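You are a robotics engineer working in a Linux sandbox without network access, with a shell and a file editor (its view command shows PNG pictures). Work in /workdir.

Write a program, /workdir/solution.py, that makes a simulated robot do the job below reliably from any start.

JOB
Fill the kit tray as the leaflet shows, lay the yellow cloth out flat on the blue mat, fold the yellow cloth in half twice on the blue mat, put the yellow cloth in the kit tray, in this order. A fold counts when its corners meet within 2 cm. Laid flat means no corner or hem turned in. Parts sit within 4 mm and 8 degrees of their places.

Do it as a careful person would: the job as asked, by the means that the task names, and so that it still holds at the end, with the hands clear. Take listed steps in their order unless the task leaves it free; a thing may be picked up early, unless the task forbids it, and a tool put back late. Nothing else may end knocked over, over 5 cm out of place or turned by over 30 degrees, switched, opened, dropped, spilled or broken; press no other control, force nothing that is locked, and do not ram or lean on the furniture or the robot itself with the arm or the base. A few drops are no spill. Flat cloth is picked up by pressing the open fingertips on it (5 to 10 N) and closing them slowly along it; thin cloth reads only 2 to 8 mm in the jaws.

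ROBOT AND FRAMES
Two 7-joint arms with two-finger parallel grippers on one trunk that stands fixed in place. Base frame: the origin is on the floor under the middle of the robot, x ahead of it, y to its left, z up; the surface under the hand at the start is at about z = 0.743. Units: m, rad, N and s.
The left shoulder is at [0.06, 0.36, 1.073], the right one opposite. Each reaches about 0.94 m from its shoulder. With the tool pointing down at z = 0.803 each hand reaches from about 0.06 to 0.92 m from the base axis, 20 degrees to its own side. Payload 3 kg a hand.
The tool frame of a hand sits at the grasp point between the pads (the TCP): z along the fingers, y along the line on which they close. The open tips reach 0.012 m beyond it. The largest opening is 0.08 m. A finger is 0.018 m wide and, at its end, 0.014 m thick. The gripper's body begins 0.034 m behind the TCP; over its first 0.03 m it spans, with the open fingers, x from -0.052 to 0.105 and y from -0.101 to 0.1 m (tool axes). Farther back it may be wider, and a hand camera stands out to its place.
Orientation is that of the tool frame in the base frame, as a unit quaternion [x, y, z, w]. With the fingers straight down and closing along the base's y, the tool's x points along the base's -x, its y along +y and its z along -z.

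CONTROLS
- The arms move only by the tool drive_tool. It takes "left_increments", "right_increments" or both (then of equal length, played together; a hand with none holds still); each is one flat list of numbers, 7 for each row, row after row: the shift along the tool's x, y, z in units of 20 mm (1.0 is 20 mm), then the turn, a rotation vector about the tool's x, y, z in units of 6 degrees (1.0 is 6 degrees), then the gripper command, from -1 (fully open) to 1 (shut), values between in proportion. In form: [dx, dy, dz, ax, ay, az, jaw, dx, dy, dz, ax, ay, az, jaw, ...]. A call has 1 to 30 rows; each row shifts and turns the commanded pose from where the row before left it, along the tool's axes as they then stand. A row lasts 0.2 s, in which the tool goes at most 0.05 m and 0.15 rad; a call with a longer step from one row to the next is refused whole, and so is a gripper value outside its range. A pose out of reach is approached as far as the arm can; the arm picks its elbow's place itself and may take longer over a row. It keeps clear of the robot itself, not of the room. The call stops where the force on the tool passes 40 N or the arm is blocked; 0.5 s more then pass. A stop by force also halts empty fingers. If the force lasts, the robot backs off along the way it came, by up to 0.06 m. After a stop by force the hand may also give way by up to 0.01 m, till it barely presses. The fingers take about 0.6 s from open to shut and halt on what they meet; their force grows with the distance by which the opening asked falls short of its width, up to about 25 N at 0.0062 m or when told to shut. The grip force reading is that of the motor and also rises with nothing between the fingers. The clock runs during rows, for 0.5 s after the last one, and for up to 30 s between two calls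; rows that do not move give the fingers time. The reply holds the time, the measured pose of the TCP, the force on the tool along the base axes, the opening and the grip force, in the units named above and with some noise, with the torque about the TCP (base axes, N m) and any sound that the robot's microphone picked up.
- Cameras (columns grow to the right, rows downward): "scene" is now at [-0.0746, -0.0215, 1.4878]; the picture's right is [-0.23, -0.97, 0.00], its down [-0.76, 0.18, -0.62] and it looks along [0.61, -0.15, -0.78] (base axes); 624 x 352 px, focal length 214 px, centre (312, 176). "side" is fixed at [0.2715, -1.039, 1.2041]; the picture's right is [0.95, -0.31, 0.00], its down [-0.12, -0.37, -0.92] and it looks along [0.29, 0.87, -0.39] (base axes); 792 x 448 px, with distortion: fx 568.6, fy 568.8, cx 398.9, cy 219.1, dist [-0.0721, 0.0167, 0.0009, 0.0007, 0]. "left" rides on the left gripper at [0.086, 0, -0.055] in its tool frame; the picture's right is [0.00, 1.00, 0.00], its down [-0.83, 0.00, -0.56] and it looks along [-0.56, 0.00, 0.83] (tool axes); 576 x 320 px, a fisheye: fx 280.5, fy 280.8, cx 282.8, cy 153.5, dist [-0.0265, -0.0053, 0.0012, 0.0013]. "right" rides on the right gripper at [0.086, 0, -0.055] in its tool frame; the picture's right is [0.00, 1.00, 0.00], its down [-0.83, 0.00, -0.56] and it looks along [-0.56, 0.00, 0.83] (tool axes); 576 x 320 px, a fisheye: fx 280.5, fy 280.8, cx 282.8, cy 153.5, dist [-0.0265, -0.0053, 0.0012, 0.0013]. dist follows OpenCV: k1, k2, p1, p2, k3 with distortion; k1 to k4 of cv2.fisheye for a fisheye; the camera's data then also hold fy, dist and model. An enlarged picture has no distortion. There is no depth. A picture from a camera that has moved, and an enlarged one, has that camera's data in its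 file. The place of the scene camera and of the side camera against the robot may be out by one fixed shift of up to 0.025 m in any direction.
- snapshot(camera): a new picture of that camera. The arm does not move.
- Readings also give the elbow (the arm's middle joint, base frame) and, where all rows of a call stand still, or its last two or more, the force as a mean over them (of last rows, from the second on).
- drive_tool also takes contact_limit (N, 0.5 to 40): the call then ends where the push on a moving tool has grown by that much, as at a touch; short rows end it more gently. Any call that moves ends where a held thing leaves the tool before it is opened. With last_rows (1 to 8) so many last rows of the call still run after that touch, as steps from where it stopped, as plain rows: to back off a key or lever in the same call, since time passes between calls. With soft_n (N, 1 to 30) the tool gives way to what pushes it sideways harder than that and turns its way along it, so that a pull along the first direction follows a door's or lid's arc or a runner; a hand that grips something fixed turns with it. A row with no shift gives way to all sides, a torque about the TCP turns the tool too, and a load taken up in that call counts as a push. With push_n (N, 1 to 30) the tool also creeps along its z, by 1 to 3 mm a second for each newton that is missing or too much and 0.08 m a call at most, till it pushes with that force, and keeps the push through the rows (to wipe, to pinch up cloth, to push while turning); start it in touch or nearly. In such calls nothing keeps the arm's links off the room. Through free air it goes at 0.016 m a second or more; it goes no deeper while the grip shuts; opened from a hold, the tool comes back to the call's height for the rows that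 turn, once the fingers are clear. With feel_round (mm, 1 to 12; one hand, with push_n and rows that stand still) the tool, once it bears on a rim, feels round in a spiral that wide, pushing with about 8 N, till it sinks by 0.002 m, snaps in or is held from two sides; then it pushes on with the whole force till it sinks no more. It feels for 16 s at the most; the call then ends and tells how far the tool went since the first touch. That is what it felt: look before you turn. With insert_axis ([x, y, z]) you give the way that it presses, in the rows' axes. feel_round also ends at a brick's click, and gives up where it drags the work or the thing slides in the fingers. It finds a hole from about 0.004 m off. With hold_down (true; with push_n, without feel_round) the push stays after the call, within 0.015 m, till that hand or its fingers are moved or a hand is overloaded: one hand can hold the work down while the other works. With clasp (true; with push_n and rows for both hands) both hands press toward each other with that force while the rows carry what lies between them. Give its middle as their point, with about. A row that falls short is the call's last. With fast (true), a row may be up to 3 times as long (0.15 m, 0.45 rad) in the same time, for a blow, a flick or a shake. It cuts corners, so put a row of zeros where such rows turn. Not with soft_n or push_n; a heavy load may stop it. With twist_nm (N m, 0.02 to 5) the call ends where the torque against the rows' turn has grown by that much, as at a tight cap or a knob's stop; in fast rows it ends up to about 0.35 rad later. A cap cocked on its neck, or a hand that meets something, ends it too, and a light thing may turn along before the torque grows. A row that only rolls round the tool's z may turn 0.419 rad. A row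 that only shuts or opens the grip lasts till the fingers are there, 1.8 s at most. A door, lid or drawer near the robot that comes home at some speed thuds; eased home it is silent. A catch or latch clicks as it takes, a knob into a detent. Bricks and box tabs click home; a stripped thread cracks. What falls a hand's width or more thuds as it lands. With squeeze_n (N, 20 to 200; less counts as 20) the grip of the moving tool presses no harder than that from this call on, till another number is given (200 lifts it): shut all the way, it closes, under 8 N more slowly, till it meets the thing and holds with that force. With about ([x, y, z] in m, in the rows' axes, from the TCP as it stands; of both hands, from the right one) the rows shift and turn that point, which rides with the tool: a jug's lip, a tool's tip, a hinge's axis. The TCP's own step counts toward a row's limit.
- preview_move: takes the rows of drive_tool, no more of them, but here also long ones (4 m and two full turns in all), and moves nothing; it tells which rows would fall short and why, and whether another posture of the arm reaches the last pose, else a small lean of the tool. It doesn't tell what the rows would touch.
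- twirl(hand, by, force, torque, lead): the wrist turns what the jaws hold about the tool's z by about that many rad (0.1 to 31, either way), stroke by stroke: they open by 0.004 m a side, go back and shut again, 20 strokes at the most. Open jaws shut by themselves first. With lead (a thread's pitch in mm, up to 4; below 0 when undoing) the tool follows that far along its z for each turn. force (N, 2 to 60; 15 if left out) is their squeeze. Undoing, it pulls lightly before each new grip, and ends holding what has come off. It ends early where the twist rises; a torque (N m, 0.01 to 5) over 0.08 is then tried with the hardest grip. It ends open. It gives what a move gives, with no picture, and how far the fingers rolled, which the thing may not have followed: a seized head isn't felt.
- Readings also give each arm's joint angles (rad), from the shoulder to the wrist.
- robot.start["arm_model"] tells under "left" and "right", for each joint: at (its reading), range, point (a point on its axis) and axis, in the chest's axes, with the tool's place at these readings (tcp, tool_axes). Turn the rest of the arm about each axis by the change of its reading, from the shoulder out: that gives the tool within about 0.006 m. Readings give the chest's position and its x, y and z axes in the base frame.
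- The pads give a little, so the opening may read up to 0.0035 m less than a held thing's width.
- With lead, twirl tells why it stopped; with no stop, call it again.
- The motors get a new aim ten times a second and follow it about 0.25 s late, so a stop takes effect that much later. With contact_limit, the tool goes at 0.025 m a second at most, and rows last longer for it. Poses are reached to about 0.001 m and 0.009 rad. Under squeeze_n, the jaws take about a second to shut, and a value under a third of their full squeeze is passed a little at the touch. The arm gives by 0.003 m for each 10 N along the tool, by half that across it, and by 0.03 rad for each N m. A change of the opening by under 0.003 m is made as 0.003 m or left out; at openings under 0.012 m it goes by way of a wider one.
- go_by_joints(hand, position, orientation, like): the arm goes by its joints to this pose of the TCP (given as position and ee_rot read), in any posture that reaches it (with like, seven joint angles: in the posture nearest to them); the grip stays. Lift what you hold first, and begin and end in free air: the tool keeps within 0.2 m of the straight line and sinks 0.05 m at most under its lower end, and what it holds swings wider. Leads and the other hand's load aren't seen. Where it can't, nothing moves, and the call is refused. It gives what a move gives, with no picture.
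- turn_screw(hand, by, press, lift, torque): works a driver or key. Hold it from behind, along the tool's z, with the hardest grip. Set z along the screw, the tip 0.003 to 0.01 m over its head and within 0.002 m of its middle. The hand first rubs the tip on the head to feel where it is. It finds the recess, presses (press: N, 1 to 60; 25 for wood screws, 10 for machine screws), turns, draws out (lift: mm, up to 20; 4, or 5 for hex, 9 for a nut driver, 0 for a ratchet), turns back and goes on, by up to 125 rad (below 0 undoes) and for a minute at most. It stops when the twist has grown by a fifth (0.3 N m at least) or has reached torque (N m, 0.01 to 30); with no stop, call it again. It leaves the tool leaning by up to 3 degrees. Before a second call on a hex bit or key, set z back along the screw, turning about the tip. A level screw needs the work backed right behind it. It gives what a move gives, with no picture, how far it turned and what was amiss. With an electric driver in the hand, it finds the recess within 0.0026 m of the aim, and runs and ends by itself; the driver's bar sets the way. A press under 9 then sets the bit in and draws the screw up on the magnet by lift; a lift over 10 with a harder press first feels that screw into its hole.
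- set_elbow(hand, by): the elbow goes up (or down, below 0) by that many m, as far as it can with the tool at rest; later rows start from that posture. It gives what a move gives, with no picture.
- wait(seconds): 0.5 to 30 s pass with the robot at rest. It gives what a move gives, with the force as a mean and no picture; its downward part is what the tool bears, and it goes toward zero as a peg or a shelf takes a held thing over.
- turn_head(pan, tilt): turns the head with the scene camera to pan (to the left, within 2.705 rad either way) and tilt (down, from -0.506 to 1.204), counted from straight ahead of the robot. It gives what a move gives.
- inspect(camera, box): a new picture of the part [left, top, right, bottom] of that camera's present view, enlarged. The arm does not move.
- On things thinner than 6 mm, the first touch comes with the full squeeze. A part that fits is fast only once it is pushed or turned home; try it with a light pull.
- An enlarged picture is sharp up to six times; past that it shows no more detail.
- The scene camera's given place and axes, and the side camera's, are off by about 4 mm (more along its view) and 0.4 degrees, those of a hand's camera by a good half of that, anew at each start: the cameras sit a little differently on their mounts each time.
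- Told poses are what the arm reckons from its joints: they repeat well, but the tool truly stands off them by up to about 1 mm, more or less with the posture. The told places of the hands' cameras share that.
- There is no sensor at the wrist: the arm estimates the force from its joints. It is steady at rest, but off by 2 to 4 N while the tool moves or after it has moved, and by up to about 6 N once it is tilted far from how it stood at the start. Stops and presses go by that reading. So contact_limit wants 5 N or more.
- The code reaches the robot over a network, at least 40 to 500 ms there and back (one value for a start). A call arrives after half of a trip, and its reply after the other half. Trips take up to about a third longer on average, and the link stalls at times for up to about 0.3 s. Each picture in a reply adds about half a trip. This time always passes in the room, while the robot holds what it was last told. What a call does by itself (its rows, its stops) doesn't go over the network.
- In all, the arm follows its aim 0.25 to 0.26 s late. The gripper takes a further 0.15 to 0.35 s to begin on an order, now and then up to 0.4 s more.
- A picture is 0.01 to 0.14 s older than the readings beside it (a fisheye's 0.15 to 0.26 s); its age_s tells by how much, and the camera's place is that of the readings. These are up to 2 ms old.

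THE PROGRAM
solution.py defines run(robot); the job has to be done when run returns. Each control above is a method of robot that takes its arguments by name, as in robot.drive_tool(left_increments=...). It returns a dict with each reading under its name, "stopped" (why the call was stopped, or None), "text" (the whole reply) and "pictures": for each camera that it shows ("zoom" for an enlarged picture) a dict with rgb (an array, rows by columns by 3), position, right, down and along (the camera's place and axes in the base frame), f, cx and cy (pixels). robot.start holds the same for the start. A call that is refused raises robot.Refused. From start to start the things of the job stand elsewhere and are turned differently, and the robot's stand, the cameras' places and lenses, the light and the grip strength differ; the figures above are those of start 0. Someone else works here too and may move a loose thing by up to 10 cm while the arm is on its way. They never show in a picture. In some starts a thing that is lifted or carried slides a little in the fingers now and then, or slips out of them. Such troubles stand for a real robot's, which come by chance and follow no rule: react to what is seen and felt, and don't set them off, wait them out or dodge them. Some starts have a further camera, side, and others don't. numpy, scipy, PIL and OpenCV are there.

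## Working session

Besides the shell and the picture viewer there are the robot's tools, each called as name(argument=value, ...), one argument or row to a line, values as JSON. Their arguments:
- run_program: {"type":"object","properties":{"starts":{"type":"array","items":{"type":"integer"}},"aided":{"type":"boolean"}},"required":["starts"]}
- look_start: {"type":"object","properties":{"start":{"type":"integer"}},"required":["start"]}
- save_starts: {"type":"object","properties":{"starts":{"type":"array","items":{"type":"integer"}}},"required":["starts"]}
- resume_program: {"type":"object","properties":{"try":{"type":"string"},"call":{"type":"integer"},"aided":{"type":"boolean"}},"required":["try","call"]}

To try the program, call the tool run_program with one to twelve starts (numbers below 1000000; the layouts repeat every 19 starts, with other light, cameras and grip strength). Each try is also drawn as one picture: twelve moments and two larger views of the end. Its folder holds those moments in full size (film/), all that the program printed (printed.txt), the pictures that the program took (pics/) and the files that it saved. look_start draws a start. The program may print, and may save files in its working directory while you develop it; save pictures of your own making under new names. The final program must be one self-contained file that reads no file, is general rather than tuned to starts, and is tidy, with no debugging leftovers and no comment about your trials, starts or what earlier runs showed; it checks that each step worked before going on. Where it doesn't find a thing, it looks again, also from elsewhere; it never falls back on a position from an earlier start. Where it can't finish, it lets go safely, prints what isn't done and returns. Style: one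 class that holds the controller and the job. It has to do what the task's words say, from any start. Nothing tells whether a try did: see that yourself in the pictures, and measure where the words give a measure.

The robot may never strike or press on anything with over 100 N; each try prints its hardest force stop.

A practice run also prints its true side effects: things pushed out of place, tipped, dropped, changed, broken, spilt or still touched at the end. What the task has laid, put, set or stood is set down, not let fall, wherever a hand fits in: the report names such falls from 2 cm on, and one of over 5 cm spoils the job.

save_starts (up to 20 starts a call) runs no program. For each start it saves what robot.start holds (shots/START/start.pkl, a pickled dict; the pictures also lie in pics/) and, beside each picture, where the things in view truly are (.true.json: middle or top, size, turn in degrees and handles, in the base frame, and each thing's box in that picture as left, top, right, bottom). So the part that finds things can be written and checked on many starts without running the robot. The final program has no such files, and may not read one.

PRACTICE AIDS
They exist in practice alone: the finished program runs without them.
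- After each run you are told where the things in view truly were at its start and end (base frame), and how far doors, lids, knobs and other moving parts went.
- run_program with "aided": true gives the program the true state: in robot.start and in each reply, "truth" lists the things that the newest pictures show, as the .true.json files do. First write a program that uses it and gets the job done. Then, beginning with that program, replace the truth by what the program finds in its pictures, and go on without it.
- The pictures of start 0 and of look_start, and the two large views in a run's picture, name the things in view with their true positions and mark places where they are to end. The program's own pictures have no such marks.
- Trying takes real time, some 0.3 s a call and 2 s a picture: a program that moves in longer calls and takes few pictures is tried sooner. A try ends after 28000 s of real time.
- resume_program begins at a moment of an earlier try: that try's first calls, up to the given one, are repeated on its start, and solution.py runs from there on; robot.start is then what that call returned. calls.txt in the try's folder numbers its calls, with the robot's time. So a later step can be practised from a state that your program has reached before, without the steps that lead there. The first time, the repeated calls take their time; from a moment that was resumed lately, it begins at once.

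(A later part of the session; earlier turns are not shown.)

```bash
cd /workdir; grep -E -B3 -A1 'SHORT' runs/038_start14/log.txt | sed -n 8,30p | cut -c1-220; grep -E -B4 'passed its' runs/038_start14/log.txt | tail -6 | cut -c1-220;  grep -E -B3 'passed its' runs/038_start2/log.txt runs/038_start13/log.txt runs/038_start6/log.txt| cut -c1-260; tail -1 runs/023_start*/log.txt
```

```text
     apart 0.27797449523292594 0.3208000779301651 True
     VIEW 19 un c=180 area 0.440 (0.5, [189, 232, 260, 283, 368, 95], 0.771) j3 0.031 1.37
     SHORT {right:{at:(0.5332,-0.01465,0.7585),yaw:145.5,pitch:0},step:0.004} [0.4005, 0.095, 0.7654] [0.5347, -0.0163, 0.8639]
     pinch -> False [0.0466]
     VIEW 20 un c=184 area 0.445 (0.49, [193, 223, 246, 288, 349, 96], 0.773) j3 -0.131 2.046
     SHORT {right:{at:(0.5343,-0.008295,0.7585),yaw:145.6,pitch:0},step:0.004} [0.4004, 0.0951, 0.7656] [0.5354, -0.0092, 0.8792]
     pinch -> False [0.0466]
     VIEW 21 un c=188 area 0.446 (0.49, [193, 223, 246, 288, 349, 96], 0.772) j3 -0.136 1.857
     SHORT {right:{at:(0.534,-0.007835,0.7585),yaw:145.8,pitch:0},step:0.004} [0.4006, 0.0947, 0.7657] [0.5354, -0.0097, 0.88]
     pinch -> False [0.0466]
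    unfold -> False
   SHORT {left:{at:(0.4,0.095,0.85)},right:{at:(0.5354,-0.0097,0.88)}} [0.4005, 0.0947, 0.7657] [0.5353, -0.0097, 0.8803]
   SHORT {left:{at:[0.3611, 0.1252, 0.8366],pitch:0},right:{at:[0.5748, -0.0402, 0.9134],pitch:0}} [0.4005, 0.0947, 0.7657] [0.5353, -0.0097, 0.8803]
   SHORT {left:{at:(0.48,0.44,1.12),yaw:0,pitch:0}} [0.4005, 0.0947, 0.7657] [0.5353, -0.0097, 0.8803]
   VIEW 22 un c=196 area 0.452 (0.5, [193, 243, 264, 288, 361, 96], 0.772) j3 -0.134 1.798
--
     ~ 210 {'contact_limit': 5} stopped in row 8 (left hand): the force on the tool changed by as much as w l[0.436, 0.0891, 1.0171] F[-0.4, -3.7, 0.3] w0.0019 r[0.4365, -0.206, 1.0172] F[-0.7, 2.4, -1.8] w0.0026
     apart 0.26240499233055753 0.29510044052830553 True
     VIEW 24 un c=216 area 0.432 (0.48, [218, 286, 214, 238, 347, 77], 0.764) j3 -0.122 2.094
     SHORT {right:{at:(0.5474,-0.03841,0.7585),yaw:142.1,pitch:0},step:0.004} [0.4004, 0.0826, 0.7654] [0.5496, -0.0411, 0.8411]
     pinch -> False [0.0466]
     VIEW 25 un c=220 area 0.423 (0.47, [203, 286, 216, 232, 328, 75], 0.764) j3 -0.293 1.843
     SHORT {right:{at:(0.5478,-0.02716,0.7585),yaw:140.8,pitch:0},step:0.004} [0.4006, 0.0825, 0.7647] [0.5494, -0.0293, 0.8723]
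   VIEW 33 tu c=303 area 0.906 (0.93, [265, 287, 270, 284, 406, 376], 0.766) j3 -0.449 -0.525
   missing [-3. -5.  8.  6.] sides [274. 282. 286. 289.] [282. 280. 273. 286.]
   smooth arr(569, 2) -1 t=847 c=303
     ~ 305 {'push_n': 6}  l[0.308, 0.0258, 0.7566] F[1.5, -4.2, 5.6] w0.0 r[0.3306, -0.2446, 0.7566] F[-1.7, 4.7, 7.1] w0.0
     ~ 306 {} stopped in row 1 (right hand): the force on the tool passed its limit at 40 l[0.3088, 0.0265, 0.7571] F[-0.5, 0.1, 0.5] w0.0 r[0.3306, -0.2463, 0.7566] F[0.2, 1.2, 0.5] w0.0
runs/038_start2/log.txt-   VIEW 7 un c=74 area 0.558 (0.58, [290, 199, 215, 199, 367, 106], 0.777) j3 0.429 0.723
runs/038_start2/log.txt-   missing [30. 48.  4. -3.] sides [155. 339. 257. 252.] [120. 286. 235. 274.]
runs/038_start2/log.txt-   turn_over arr(484, 2) t=224 c=74
runs/038_start2/log.txt:     ~ 76 {'push_n': 9} stopped in row 3 (left hand): the force on the tool passed its limit at 40  l[0.4027, 0.207, 0.7529] F[0.2, -0.3, 0.5] w0.0456 r[0.387, -0.0338, 0.757] F[-0.7, 0.5, -0.6] w0.045
--
runs/038_start13/log.txt-     pinch -> True [0.0033]
runs/038_start13/log.txt-     VIEW 20 tu c=189 area 0.295 (0.34, [130, 82, 145, 116, 70, 225], 0.795) j3 0.155 0.024
runs/038_start13/log.txt-     length 0.23505244262284605
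runs/038_start13/log.txt:     ~ 194 {'push_n': 9} stopped in row 9 (left hand): the force on the tool passed its limit at 40  l[0.4769, 0.1406, 0.7553] F[1.5, 2.2, 1.3] w0.0022
--
runs/038_start6/log.txt-   VIEW 15 un c=131 area 0.228 (0.25, [48, 147, 226, 151, 227, 181], 0.792) j3 0.257 0.122
runs/038_start6/log.txt-   missing [ -7.  30.  30. -25.] sides [161. 211. 121.  95.] [155. 211. 108. 156.]
runs/038_start6/log.txt-   unfold arr(351, 2) t=399 c=131
runs/038_start6/log.txt:     ~ 133 {'push_n': 9} stopped in row 8 (left hand): the force on the tool passed its limit at 40  l[0.6331, 0.1458, 0.7552] F[-0.8, 1.7, -2.3] w0.0133tail: option used in invalid context -- 1
```

```bash
cd /workdir; ls; ls dev; wc -l dev/job.py dev/cloth.py; cat dev/job.py
```

```text
__pycache__
dev
pics
runs
shots
solution.py
start0
020_start0.png
020_start7.png
an1.py
base.py
chain.py
chook.py
chroma.py
cloth.py
cloth_old.py
cloth_old2.py
crops.py
d1.py
d2.py
d3.py
d4.py
e1.py
e10.py
e11.py
e12.py
e13.py
e14.py
e15.py
e16.py
e17.py
e18.py
e2.py
e3.py
e4.py
e5.py
e6.py
e7.py
e8.py
e9.py
ev.sh
foldsheet.py
fx.py
hook.py
job.py
last.sh
layouts.txt
m.png
m2.png
mk.sh
mkr.sh
mont.py
rack.py
row.py
sheet.py
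summ.py
t1.py
t2.py
t3.py
tile.py
unf.py
vw.sh
  627 dev/job.py
  443 dev/cloth.py
 1070 total
"""Fills the kit tray, lays the cloth flat, folds it twice and puts it in the tray."""
import cv2
import numpy as np
from scipy.spatial.transform import Rotation

HANDS = ('left', 'right')
SHOULDER = {'left': np.array([0.06, 0.36]), 'right': np.array([0.06, -0.36])}
EASY_YAW = {'left': -65, 'right': 50}
EASY_JOINTS = [0.0, -0.15, 0.0, 2.35, 0.0, 0.9, 0.0]
CAMERA_PLACE = np.array([0.086, 0.0, -0.055])
CAMERA_AXIS = np.array([-0.56, 0.0, 0.83])
CLOSE_BOX = (173, 43, 393, 263)
CLOTH_BOX = (110, 0, 456, 250)
CLOSE = 0.19
STRAIGHT_DOWN = -34
TIPS = 0.012

TABLE, MAT, TRAY_FLOOR, RACK, RIM, POST = 0.740, 0.743, 0.744, 0.762, 0.780, 0.778
FUSES = ('yellow', 'blue', 'red', 'green')
TAPE = 'purple'
PARTS = FUSES + (TAPE,)
MAT_SIDES, TRAY_SIDES = (0.42, 0.40), (0.308, 0.228)
CARRY, CARRY_STEP = 0.797, 0.025
SIDE = 0.30
CLOTH_TOP = MAT + 0.002
TOUCH = 0.7565
SWING = ((0.14, 1), (0.55, 1), (0.96, 1), (0.65, 0.79), (0.38, 0.38), (0.14, 0.12), (0.07, 0.08), (0, 0.06), (0, 0.03), (0, 0))
TRAIL = ((0, 0.42), (0.12, 0.385), (0.24, 0.32), (0.35, 0.23), (0.44, 0.125), (0.51, 0.04), (0.56, 0.018))
UNROLL = ((3, 0.05), (2, 0.05), (1.6, 0.3), (1.1, 0.6), (0.3, 0.55), (0.3, 0.1))
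BITE, HEM, TILT = 0.036, 0.036, {1: 1.2, 2: 3.0}
ARC = ((0.09, 0.08), (0.25, 0.25), (0.5, 0.38), (0.8, 0.25), (0.96, 0.07), (1, 0.01))
CLOTH_PLACE = -0.04
OVER_RIM = ((0.184, 0.905), (0.084, 0.885), (0.014, 0.81), (-0.035, 0.775), (-0.047, 0.766))
RELAY = np.array([-0.1, 0.08])
FUSE_RADIUS, FUSE_HEIGHT, FUSE_GRIP = 0.011, 0.050, 0.034
TAPE_RADIUS, TAPE_HEIGHT, TAPE_GRIP = 0.028, 0.019, 0.020

# hue, half range of the hue, least saturation; in pictures balanced on the table top
COLOURS = {'yellow': (45, 15, 0.54), 'red': (3, 16, 0.42), 'green': (128, 36, 0.30),
           'blue': (219, 22, 0.22), 'purple': (280, 28, 0.28)}
TABLE_COLOUR = np.array([1.0, 0.883, 0.68])


class Job:
    """The controller of both arms, the picture analysis and the steps of the job."""

    def __init__(self, robot):
        self.robot = robot
        self.state = dict(robot.start)
        self.aim, self.opening = {}, {}
        for hand in HANDS:
            self.settle(hand, True)
            self.opening[hand] = self.width(hand) if self.width(hand) > 0.012 else 0.0
        self.gain = {hand: np.ones(3) for hand in HANDS}
        self.camera_shift = {hand: np.zeros(3) for hand in HANDS}
        self.mat = self.tray = None
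        self.seats, self.parts, self.last_seen, self.mistaken, self.seated = {}, {}, {}, {}, []
        self.balanced, self.calibrated = dict.fromkeys(HANDS, False), dict.fromkeys(HANDS, False)

    # ------------------------------------------------------------------ geometry

    @staticmethod
    def unit(v):
        return v / np.maximum(np.linalg.norm(v, axis=-1, keepdims=True), 1e-9)

    @staticmethod
    def heading(angle):
        return np.array([np.cos(np.radians(angle)), np.sin(np.radians(angle))])

    @staticmethod
    def angle(v):
        return float(np.degrees(np.arctan2(v[1], v[0])))

    @staticmethod
    def nearest(angle, wanted, period=180):
        """The angle, changed by whole periods, that lies nearest to the wanted one."""
        return wanted + (angle - wanted + period / 2) % period - period / 2

    @staticmethod
    def tool(yaw, pitch=0.0, roll=0.0):
        """Fingers down; the camera faces against yaw, pitch leans the wrist that way, roll lifts the finger at yaw + 90."""
        return Rotation.from_euler('ZYX', [yaw, -pitch, roll], degrees=True) * Rotation.from_quat([0, 1, 0, 0])

    # ------------------------------------------------------------------ controller

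    def call(self, name, **arguments):
        reply = getattr(self.robot, name)(**arguments)
        self.state.update(reply)
        return reply

    def position(self, hand):
        return np.array(self.state[hand + '_position'])

    def width(self, hand):
        return self.state[hand + '_gripper_width']

    def settle(self, hand, turned):
        """Takes the measured place as the commanded one, and the measured turn too if it has left the aim."""
        turn = Rotation.from_quat(self.state[hand + '_ee_rot'])
        if not turned and (turn * self.aim[hand][2].inv()).magnitude() < 0.025:
            self.aim[hand] = (self.position(hand), *self.aim[hand][1:])
            return
        yaw, pitch, roll = (turn * self.tool(0).inv()).as_euler('ZYX', degrees=True)
        self.aim[hand] = (self.position(hand), (self.nearest(yaw, EASY_YAW[hand], 360), -pitch, roll), turn)

    def move(self, *legs, step=0.04, rest=0, **options):
        """Drives through the legs and tells whether the hands arrived.

        A leg gives each hand a dict with some of at, yaw, pitch, roll and jaws, and may set its step or rows.
        """
        hands = [hand for hand in HANDS if any(hand in leg for leg in legs)]
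        now = {h: np.r_[self.aim[h][0], self.aim[h][1], self.opening[h]] for h in hands}
        path = {hand: [] for hand in hands}
        for leg in legs:
            goal, rows = {}, 1
            for hand in hands:
                wish, old = leg.get(hand, {}), now[hand]
                goal[hand] = new = np.r_[wish.get('at', old[:3]), [
                    wish.get(name, value) for name, value in zip(('yaw', 'pitch', 'roll', 'jaws'), old[3:])]]
                rows = max(rows, np.linalg.norm(new[:3] - old[:3]) / leg.get('step', step),
                           np.linalg.norm(new[3:6] - old[3:6]) / 8.0)
            rows = leg.get('rows', int(np.ceil(rows - 1e-6)))
            for hand in hands:
                path[hand] += list(np.linspace(now[hand], goal[hand], rows + 1)[1:])
            now = goal
        for hand in hands:
            path[hand] += [now[hand]] * rest
        for first in range(0, len(path[hands[0]]), 30):
            rows = {hand + '_increments': self.increments(hand, path[hand][first:first + 30]) for hand in hands}
            reply = self.call('drive_tool', **rows, **options)
            stopped = reply['stopped'] or ''
            off = {hand: np.linalg.norm(self.position(hand) - self.aim[hand][0]) for hand in hands}
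            for hand in hands:
                if stopped or off[hand] > 0.0012:
                    self.settle(hand, 'now the measured one' in stopped)
            if stopped or max(off.values()) > 0.012 and 'push_n' not in options:
                return False
        return True

    def reach(self, hand, **wish):
        """Moves one hand through free air and takes out what it is then still off."""
        self.move({hand: wish})
        for _ in range(2):
            off = np.linalg.norm(self.position(hand) - wish['at'])
            if off > 0.0007 and not self.state['stopped']:
                self.settle(hand, False)
                self.move({hand: wish})
        return np.linalg.norm(self.position(hand) - wish['at']) < 0.003

    def increments(self, hand, poses):
        rows = []
        for pose in poses:
            at, _, turn = self.aim[hand]
            new = self.tool(*pose[3:6])
            rows += [*turn.inv().apply(pose[:3] - at) / 0.02, *(turn.inv() * new).as_rotvec() / np.radians(6),
                     np.clip(1 - pose[6] / 0.04, -1, 1)]
            self.aim[hand], self.opening[hand] = (pose[:3], tuple(pose[3:6]), new), pose[6]
        return [float(value) for value in rows]

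    def raised(self, hand, z):
        """A leg's entry that takes the hand straight up to z, if it is lower."""
        at = self.aim[hand][0]
        return dict(at=[at[0], at[1], max(at[2], z)])

    def aside(self, hand):
        """A leg's entry for the place where a hand waits, out of the other one's way."""
        if hand == 'left':
            return dict(at=[0.48, 0.44, 1.12], yaw=0, pitch=0, roll=0)
        return dict(at=[0.45, -0.45, 1.08], yaw=0, pitch=0, roll=0)

    # ------------------------------------------------------------------ pictures

    def picture(self, hand, box=None):
        if box is None:
            picture = dict(self.call('snapshot', camera=hand)['pictures'][hand])
        else:
            picture = dict(self.call('inspect', camera=hand, box=list(box))['pictures']['zoom'])
        picture['position'] = picture['position'] + self.aim[hand][2].apply(self.camera_shift[hand])
        picture['rgb'] = np.float32(picture['rgb'] * self.gain[hand])
        return picture

    def viewpoint(self, point, distance, yaw, pitch):
        """A leg's entry that has the hand's camera look at the point."""
        at = np.asarray(point) - self.tool(yaw, pitch).apply(CAMERA_PLACE + distance * CAMERA_AXIS)
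        return dict(at=at, yaw=yaw, pitch=pitch, roll=0)

    def balance(self, hand, picture):
        """Sets the camera's colour gains so that the table top has its usual colour."""
        hue, saturation, value = cv2.split(cv2.cvtColor(picture['rgb'], cv2.COLOR_RGB2HSV))
        table = (hue > 18) & (hue < 58) & (saturation > 0.15) & (saturation < 0.52) & (value > 45)
        if table.mean() > 0.03:
            gain = 150 * TABLE_COLOUR / np.median(picture['rgb'][table], axis=0)
            self.gain[hand] = self.gain[hand] * gain
            picture['rgb'] = np.float32(picture['rgb'] * gain)
            self.balanced[hand] = True

    @staticmethod
    def project(picture, points):
        ray = np.asarray(points, float) - picture['position']
        x, y, z = ray @ picture['right'], ray @ picture['down'], ray @ picture['along']
        if picture.get('model') == 'fisheye':
            radius = np.hypot(x, y) + 1e-9
            angle = np.arctan2(radius, z)
            scale = angle * (1 + sum(k * angle ** (2 * i + 2) for i, k in enumerate(picture['dist']))) / radius
        else:
            scale = 1 / np.maximum(z, 1e-6)
        return np.stack([picture['cx'] + picture['f'] * x * scale,
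                         picture['cy'] + picture.get('fy', picture['f']) * y * scale], -1)

    @staticmethod
    def grid(centre, half, cell):
        """The x and y of the cells of a square map."""
        steps = np.arange(-round(half / cell), round(half / cell) + 1) * cell
        return np.stack(np.meshgrid(centre[0] + steps, centre[1] + steps, indexing='ij'), -1)

    def plan(self, picture, grid, z, layer=None):
        """The picture, or a layer made of it, as a map of the level plane at z."""
        pixels = np.float32(self.project(picture, np.dstack([grid, np.full(grid.shape[:2], z)])))
        return cv2.remap(picture['rgb'] if layer is None else layer, pixels - 0.5, None, cv2.INTER_LINEAR)

    @staticmethod
    def tint(rgb, colour):
        """From 0 to 1 for each pixel: how well it has the colour."""
        hue, saturation, value = cv2.split(cv2.cvtColor(cv2.GaussianBlur(rgb, (0, 0), 0.7), cv2.COLOR_RGB2HSV))
        if colour == 'grey':
            return np.clip((0.30 - saturation) / 0.14, 0, 1) * np.clip((value - 70) / 30, 0, 1)
        middle, spread, least = COLOURS[colour]
        off = np.abs((hue - middle + 180) % 360 - 180)
        return (np.clip(2.5 - 2 * off / spread, 0, 1) * np.clip(0.5 + (saturation - least) / 0.16, 0, 1)
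                * np.clip((value - 15) / 20, 0, 1))

    @staticmethod
    def ring_mean(layer, cell, inner, outer):
        """The mean of the map over a ring round each cell."""
        n = int(outer / cell) + 1
        radius = np.hypot(*np.mgrid[-n:n + 1, -n:n + 1])
        kernel = np.clip(outer / cell + 0.5 - radius, 0, 1)
        if inner:
            kernel *= np.clip(radius - inner / cell + 0.5, 0, 1)
        return cv2.filter2D(layer, -1, np.float32(kernel / kernel.sum()))

    @staticmethod
    def peak(score, grid):
        """The place and the height of the map's highest peak."""
        i, j = np.unravel_index(np.argmax(score), score.shape)
        near = np.s_[max(i - 4, 0):i + 5, max(j - 4, 0):j + 5]
        weight = np.clip(score[near] - (score[i, j] - 0.08), 0, None)
        return np.tensordot(weight, grid[near], 2) / weight.sum(), float(score[i, j])

    # ------------------------------------------------------------------ finding things

    def rectangle(self, picture, colour, z, sides):
        """The middle and the turn of the rectangle of this colour and size (along x, along y), or None."""
        grid = self.grid(picture['position'], 0.7, 0.002)
        mask = np.uint8(self.plan(picture, grid, z, self.tint(picture['rgb'], colour)) > 0.4)
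        mask = cv2.morphologyEx(mask, cv2.MORPH_CLOSE, np.ones((3, 3), np.uint8))
        for contour in cv2.findContours(mask, cv2.RETR_EXTERNAL, cv2.CHAIN_APPROX_NONE)[0]:
            if cv2.contourArea(contour) * 0.002 ** 2 > 0.5 * sides[0] * sides[1]:
                middle, size, turn = cv2.minAreaRect(np.float32(grid[contour[:, 0, 1], contour[:, 0, 0]]))
                if np.abs(np.sort(size) - np.sort(sides)).max() < 0.03:
                    return np.array(middle), self.nearest(turn, 0, 90)
        return None

    def fuse_score(self, picture, colour, grid, floor):
        """How well a fuse of this colour, standing on the floor at each cell, fits the picture."""
        cell = grid[1, 0, 0] - grid[0, 0, 0]
        tint = self.tint(picture['rgb'], colour)
        levels = [self.plan(picture, grid, floor + height, tint) for height in (0.020, 0.028, 0.036)]
        body = np.min([self.ring_mean(level, cell, 0.005, 0.009) for level in levels], axis=0)
        around = self.ring_mean(levels[1], cell, 0.02, 0.026)
        grey = self.plan(picture, grid, floor + FUSE_HEIGHT, self.tint(picture['rgb'], 'grey'))
        top = self.plan(picture, grid, floor + FUSE_HEIGHT, tint)
        tip = self.ring_mean(grey * (1 - top), cell, 0, 0.004) - 0.5 * self.ring_mean(grey, cell, 0.006, 0.009)
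        return body * (0.45 * (1 - around) + 0.8 * np.clip(tip, 0, 1))

    def lying_fuse(self, picture, colour, grid, floor, free=True):
        """The middle, the score and the tip's direction of the best fit of a fuse that lies on its side."""
        cell = grid[1, 0, 0] - grid[0, 0, 0]
        vivid = self.tint(picture['rgb'], colour) * np.clip(np.ptp(picture['rgb'], axis=2) / 90, 0, 1.2)
        vivid, grey = (self.plan(picture, grid, floor + FUSE_RADIUS, layer)
                       for layer in (vivid, self.tint(picture['rgb'], 'grey')))
        offsets = self.grid((0, 0), 0.036, cell)
        scores = []
        for direction in range(0, 360, 10):
            along, across = offsets @ self.heading(direction), np.abs(offsets @ self.heading(direction + 90))

            def mean(layer, start, end, inner, outer):
< truncated lines 354-404 >
....85)}]
        if abs(yaw - self.aim[hand][1][0]) > 45 and min(pitch, self.aim[hand][1][1]) < -10:
            legs += [{hand: dict(pitch=0)}, {hand: dict(view, pitch=0)}]
        self.move(*legs, {hand: view}, rest=2)
        return self.picture(hand, CLOSE_BOX)

    def find_rectangle(self, colour, z, sides, spots):
        """Looks from above one spot after the other till the whole rectangle is seen."""
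        for spot in spots:
            for _ in range(2):
                picture = self.overview('right', spot)
                found = self.rectangle(picture, colour, z, sides)
                if found is not None and np.linalg.norm(found[0] - spot) < 0.12:
                    return found
                grid = self.grid(spot, 0.45, 0.005)
                share = self.ring_mean(self.plan(picture, grid, z, self.tint(picture['rgb'], colour)), 0.005, 0, 0.15)
                middle, score = self.peak(share, grid)
                if score < 0.4:
                    break
                spot = middle if found is None else found[0]
        raise LookupError(f'nothing {colour} of {sides[0]} by {sides[1]} m is to be seen')

    def find_mat(self):
        spots = [(0.58, -0.07), (0.45, -0.2), (0.65, 0.05)]
        if self.mat is not None:
            spots.insert(0, self.mat)
        self.mat, _ = self.find_rectangle('blue', MAT, MAT_SIDES, np.array(spots))

    def find_tray(self):
        first = self.mat + [0, -0.35] if self.tray is None else self.tray
        spots = np.array([first, (0.55, -0.4), (0.45, -0.55), (0.6, -0.25)])
        self.tray, self.tray_turn = self.find_rectangle('red', RIM, TRAY_SIDES, spots)

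    def calibrate(self, hand, point, score, yaw):
        """Corrects the camera's place by what it sees of one thing from two opposite sides."""
        seen = []
        for side in (yaw - 180, yaw):
            picture = self.close_look(hand, point, side, STRAIGHT_DOWN)
            grid = self.grid(point, 0.02, 0.0005)
            seen.append(self.peak(score(picture, grid), grid))
        error = (seen[1][0] - seen[0][0]) / 2
        if min(seen[0][1], seen[1][1]) > 0.3 and np.linalg.norm(error) < 0.008 and abs(self.aim[hand][1][0] - yaw) < 5:
            self.camera_shift[hand] = self.camera_shift[hand] - self.aim[hand][2].inv().apply([*error, 0])
            self.calibrated[hand] = True

    def find_seats(self):
        """Finds the tray, and in it the four rings and the post."""
        for _ in range(3):
            self.find_tray()
            picture = self.picture('right', (143, 33, 423, 313))
            grid = self.grid(self.tray, 0.17, 0.001)
            found = {c: self.peak(self.seat_score(picture, c, grid), grid) for c in PARTS}
            self.seats.update({c: spot for c, (spot, score) in found.items() if score > 0.3})
            if len(self.seats) == len(PARTS):
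                break
        else:
            raise LookupError('the rings and the post of the tray are not to be seen')
        if not self.calibrated['right']:
            self.calibrate('right', [*self.seats['yellow'], RACK],
                           lambda picture, grid: self.seat_score(picture, 'yellow', grid), 90)

    def find_parts(self, hand, spot, wanted):
        """Notes the loose parts, and the cloth, that are seen from above the spot."""
        picture = self.overview(hand, spot, (123, 0, 443, 300))
        grid = self.grid(spot, 0.3, 0.001)
        coarse = grid[::5, ::5]
        self.cloth_cells = coarse[self.plan(picture, coarse, 0.76, self.tint(picture['rgb'], 'yellow')) > 0.5]
        for colour in PARTS[len(self.seated):]:
            free = np.ones(grid.shape[:2], bool)
            for place in [*self.seats.values(), *self.mistaken.get(colour, [])]:
                free &= np.linalg.norm(grid - place, axis=-1) > 0.02
            place, score = self.peak(self.part_score(picture, colour, grid, TABLE + 0.001) * free, grid)
            if score < 0.55 and colour == wanted != TAPE:
                middle, fit, _ = self.lying_fuse(picture, colour, grid[::2, ::2], TABLE, free[::2, ::2])
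                if fit > score:
                    place, score = middle, fit
            if score > (0.35 if colour == wanted else 0.55):
                self.parts[colour] = place

    def floor(self, spot):
        """The height of what a thing at this spot stands on."""
        if np.all(np.abs(spot - self.tray) < np.array(TRAY_SIDES) / 2):
            return TRAY_FLOOR
        return MAT if np.all(np.abs(spot - self.mat) < np.array(MAT_SIDES) / 2) else TABLE

    # ------------------------------------------------------------------ the kit

    def use(self, hand):
        """Takes the other hand out of the way."""
        other = HANDS[hand == 'left']
        if np.linalg.norm(self.aim[other][0] - self.aside(other)['at']) > 0.02:
            self.move({other: self.raised(other, 0.9)}, {other: self.aside(other)}, step=0.05)
            if abs(self.state[other + '_joint angles'][2]) > 1.2:
                self.unwind(other)

    def unwind(self, hand):
        """Brings a waiting arm back to its usual posture."""
        try:
            self.call('go_by_joints', hand=hand, position=list(self.aim[hand][0]),
                      orientation=list(self.aim[hand][2].as_quat()), like=EASY_JOINTS)
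        except self.robot.Refused:
            return
        self.settle(hand, True)

    def fill_tray(self):
        self.find_seats()
        for colour in PARTS:
            if not any(self.advance(colour) for _ in range(16)):
                raise LookupError(f'the {colour} part could not be put in its place')
            self.seated.append(colour)

    def advance(self, colour):
        """Takes the part one step toward its seat, and tells whether it now sits there."""
        if not self.search(colour):
            self.mistaken.clear()
            return False
        hand = 'right' if np.linalg.norm(self.parts[colour] - SHOULDER['right']) < 0.74 else 'left'
        self.use(hand)
        spot, direction = self.locate(hand, colour)
        if spot is None:
            return False
        if direction is not None:
            if hand == 'right' and np.linalg.norm(spot - self.mat - RELAY) < 0.08 and 55 < direction < 125:
                self.stand_up(colour, spot, direction)
            else:
                self.lay_ready(hand, colour, spot, direction)
        elif self.pick(hand, colour, spot):
            if hand == 'right':
                return self.insert(colour) and self.is_seated(colour)
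            self.set_down(hand, colour, TAPE_GRIP if colour == TAPE else FUSE_GRIP)
        return False

    def search(self, colour):
        """Looks for a part where it was last, then over the whole table."""
        spots = [self.mat + offset for offset in ((-0.08, 0.36), (0, 0), (0, -0.35), (0.1, 0.45), (-0.18, 0.2))]
        if colour in self.last_seen:
            spots.insert(0, self.last_seen[colour])
        for spot in spots:
            if colour not in self.parts:
                spot = np.clip(spot, [0.35, -0.55], [0.7, self.mat[1] + 0.5])
                hand = 'left' if spot[1] > self.mat[1] + 0.15 else 'right'
                self.use(hand)
                self.find_parts(hand, spot, colour)
        return colour in self.parts

    def free_yaw(self, hand, colour):
        """The turn of the hand that keeps the open fingers farthest from the part's neighbours."""
        spot = self.parts[colour]
        others = [place for c, place in self.parts.items() if c not in (colour, TAPE)]
        cloth = self.cloth_cells[np.linalg.norm(self.cloth_cells - spot, axis=1) > 0.018]
        best = self.angle(spot - SHOULDER[hand]) + (0 if hand == 'left' else 20)

        def room(yaw):
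            fingers = spot + np.outer([-0.045, -0.03, 0.03, 0.045], self.heading(yaw + 90))
            gaps = [np.linalg.norm(fingers - place, axis=1).min() - FUSE_RADIUS for place in others]
            if len(cloth):
                gaps.append(np.linalg.norm(fingers[:, None] - cloth, axis=2).min() + 0.005)
            if self.floor(spot) == TRAY_FLOOR:
                gaps.append((np.array(TRAY_SIDES) / 2 - np.abs(fingers - self.tray)).min())
            return min(gaps + [0.035]) - 1e-5 * abs(yaw - best)

        return max(best + np.arange(-90, 90, 10), key=room)

    def locate(self, hand, colour):
        """Looks at the part from just above: its place or None, and for a fallen fuse its tip's direction."""
        yaw = self.free_yaw(hand, colour)
        spot = self.last_seen[colour] = self.parts.pop(colour)
        for _ in range(3):
            floor = self.floor(spot)
            height = TAPE_HEIGHT if colour == TAPE else FUSE_HEIGHT
            picture = self.close_look(hand, [*spot, floor + height], yaw, 0, jaws=0.08)
            grid = self.grid(spot, 0.06, 0.0005)
            seen, score = self.peak(self.part_score(picture, colour, grid, floor), grid)
            if score < 0.85 and colour != TAPE:
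                picture = self.close_look(hand, [*spot, floor + 0.03], yaw, self.steepest(hand, spot, 0.64, 0.8))
                middle, fit, direction = self.lying_fuse(picture, colour, self.grid(spot, 0.06, 0.001), floor)
                seen, score = self.peak(self.part_score(picture, colour, grid, floor), grid)
                if fit > max(score, 0.5):
                    return middle, direction
            if score < 0.45:
                break
            if np.linalg.norm(seen - spot) < 0.015:
                return seen, None
            spot = seen
        self.mistaken.setdefault(colour, []).append(spot)
        return None, None

    def holds(self, hand, colour):
        """Whether the part is in the jaws; if not, the place is noted for the search."""
        diameter = 2 * (TAPE_RADIUS if colour == TAPE else FUSE_RADIUS)
        if self.opening[hand] == 0 and diameter - 0.006 < self.width(hand) < diameter + 0.004:
            return True
        self.last_seen[colour] = self.position(hand)[:2]
        self.mistaken.clear()
        return False

    def let_go(self, hand, jaws):
        self.move({hand: dict(jaws=jaws)}, rest=1)
        self.move({hand: self.raised(hand, 0.86)}, step=0.02)

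    def take(self, hand, colour, at, **pose):
        """Comes down on a part, grips it and lifts it."""
        jaws = 0.08 if colour == TAPE else 0.044
        if (self.reach(hand, at=np.add(at, [0, 0, 0.042]), jaws=jaws, **pose)
                and self.move({hand: dict(at=at)}, step=0.005, contact_limit=9)):
            self.move({hand: dict(jaws=0.0)}, rest=2)
        if self.holds(hand, colour):
            self.move({hand: self.raised(hand, at[2] + CARRY - TABLE)}, step=0.02)
        if self.holds(hand, colour):
            return True
        self.let_go(hand, jaws)
        return False

    def pick(self, hand, colour, spot):
        return self.take(hand, colour, [*spot, self.floor(spot) + (TAPE_GRIP if colour == TAPE else FUSE_GRIP)], pitch=0)

    def set_down(self, hand, colour, grip, **pose):
        """Puts the held part on the mat, where both hands can take it."""
        spots = [self.mat + RELAY + offset for offset in ((0, 0), (0, -0.07), (0.06, -0.03))]
        spot = max(spots, key=lambda s: min([0.09] + [np.linalg.norm(s - p) for p in self.parts.values()]))
        self.move({hand: dict(at=[*spot, CARRY + grip], **pose)}, step=CARRY_STEP)
        if self.holds(hand, colour):
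            self.move({hand: dict(at=[*spot, MAT + grip + 0.02])})
            self.move({hand: dict(at=[*spot, MAT + grip - 0.003])}, step=0.003, contact_limit=6)
            self.parts[colour] = spot
        self.let_go(hand, 0.08 if colour == TAPE else 0.044)

    def lay_ready(self, hand, colour, middle, direction):
        """Lays a fallen fuse on the mat with its tip to the left, ready to be stood up."""
        turn = self.nearest(90 - direction, 0, 360)
        yaw = self.nearest(direction, EASY_YAW[hand] - turn / 2)
        if self.take(hand, colour, [*middle, self.floor(middle) + 0.015], yaw=yaw, pitch=0):
            self.set_down(hand, colour, 0.015, yaw=yaw + turn)

    def stand_up(self, colour, middle, direction):
        """Grips a fallen fuse with the hand leaning over its tip, and leans the hand the other way."""
        if self.take('right', colour, [*middle + 0.009 * self.heading(direction), MAT + 0.017], yaw=direction, pitch=-42):
            self.set_down('right', colour, 0.037, pitch=35)

    def insert(self, colour):
        """Carries the held part to the rack and puts it in its ring or over the post."""
        hand, tape = 'right', colour == TAPE
        grip = TAPE_GRIP if tape else FUSE_GRIP
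        self.move({hand: dict(at=[*self.mat + [0, -0.1], CARRY + grip], yaw=90)}, step=CARRY_STEP)
        for _ in range(3):
            if not self.holds(hand, colour):
                return False
            seat = self.seats[colour]
            picture = self.close_look(hand, [*seat + [0, 0.02], POST if tape else RACK], 90, STRAIGHT_DOWN)
            if not self.holds(hand, colour):
                return False
            grid = self.grid(seat, 0.015, 0.0005)
            seat, score = self.peak(self.seat_score(picture, colour, grid), grid)
            if score < 0.3:
                self.set_down(hand, colour, grip)
                self.find_seats()
                return False
            self.seats[colour] = seat
            self.move({hand: dict(at=[*seat, RACK + grip + 0.04], pitch=0)})
            if not self.holds(hand, colour):
                return False
            if self.lower_tape(seat) if tape else self.lower_fuse(seat):
                self.let_go(hand, 0.066 if tape else 0.032)
                self.last_seen[colour] = seat
                return True
            self.move({hand: self.raised(hand, 0.84)}, step=0.02)
        self.set_down(hand, colour, grip)
        return False

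    def lower_fuse(self, seat):
        hand, home = 'right', TRAY_FLOOR + FUSE_GRIP
        self.reach(hand, at=[*seat, home + 0.035])
        self.move({hand: dict(at=[*seat, home - 0.002])}, step=0.003, contact_limit=6)
        if self.position(hand)[2] > home + 0.011:
            self.move({hand: {}, 'rows': 10}, push_n=9, feel_round=5)
        return self.position(hand)[2] < home + 0.012

    def lower_tape(self, seat):
        hand, lowest = 'right', RIM + TIPS + 0.0015
        self.reach(hand, at=[*seat, lowest + 0.02])
        self.move({hand: dict(at=[*seat, lowest])}, step=0.003, contact_limit=6)
        return self.position(hand)[2] < lowest + 0.002

    def is_seated(self, colour):
        floor, height = (RACK, TAPE_HEIGHT) if colour == TAPE else (TRAY_FLOOR, FUSE_HEIGHT)
        seat = self.seats[colour]
        picture = self.close_look('right', [*seat, floor + height], 0, 0, jaws=0.08)
        grid = self.grid(seat, 0.03, 0.0005)
        spot, score = self.peak(self.part_score(picture, colour, grid, floor), grid)
        return score > 0.35 and np.linalg.norm(spot - seat) < 0.009
```

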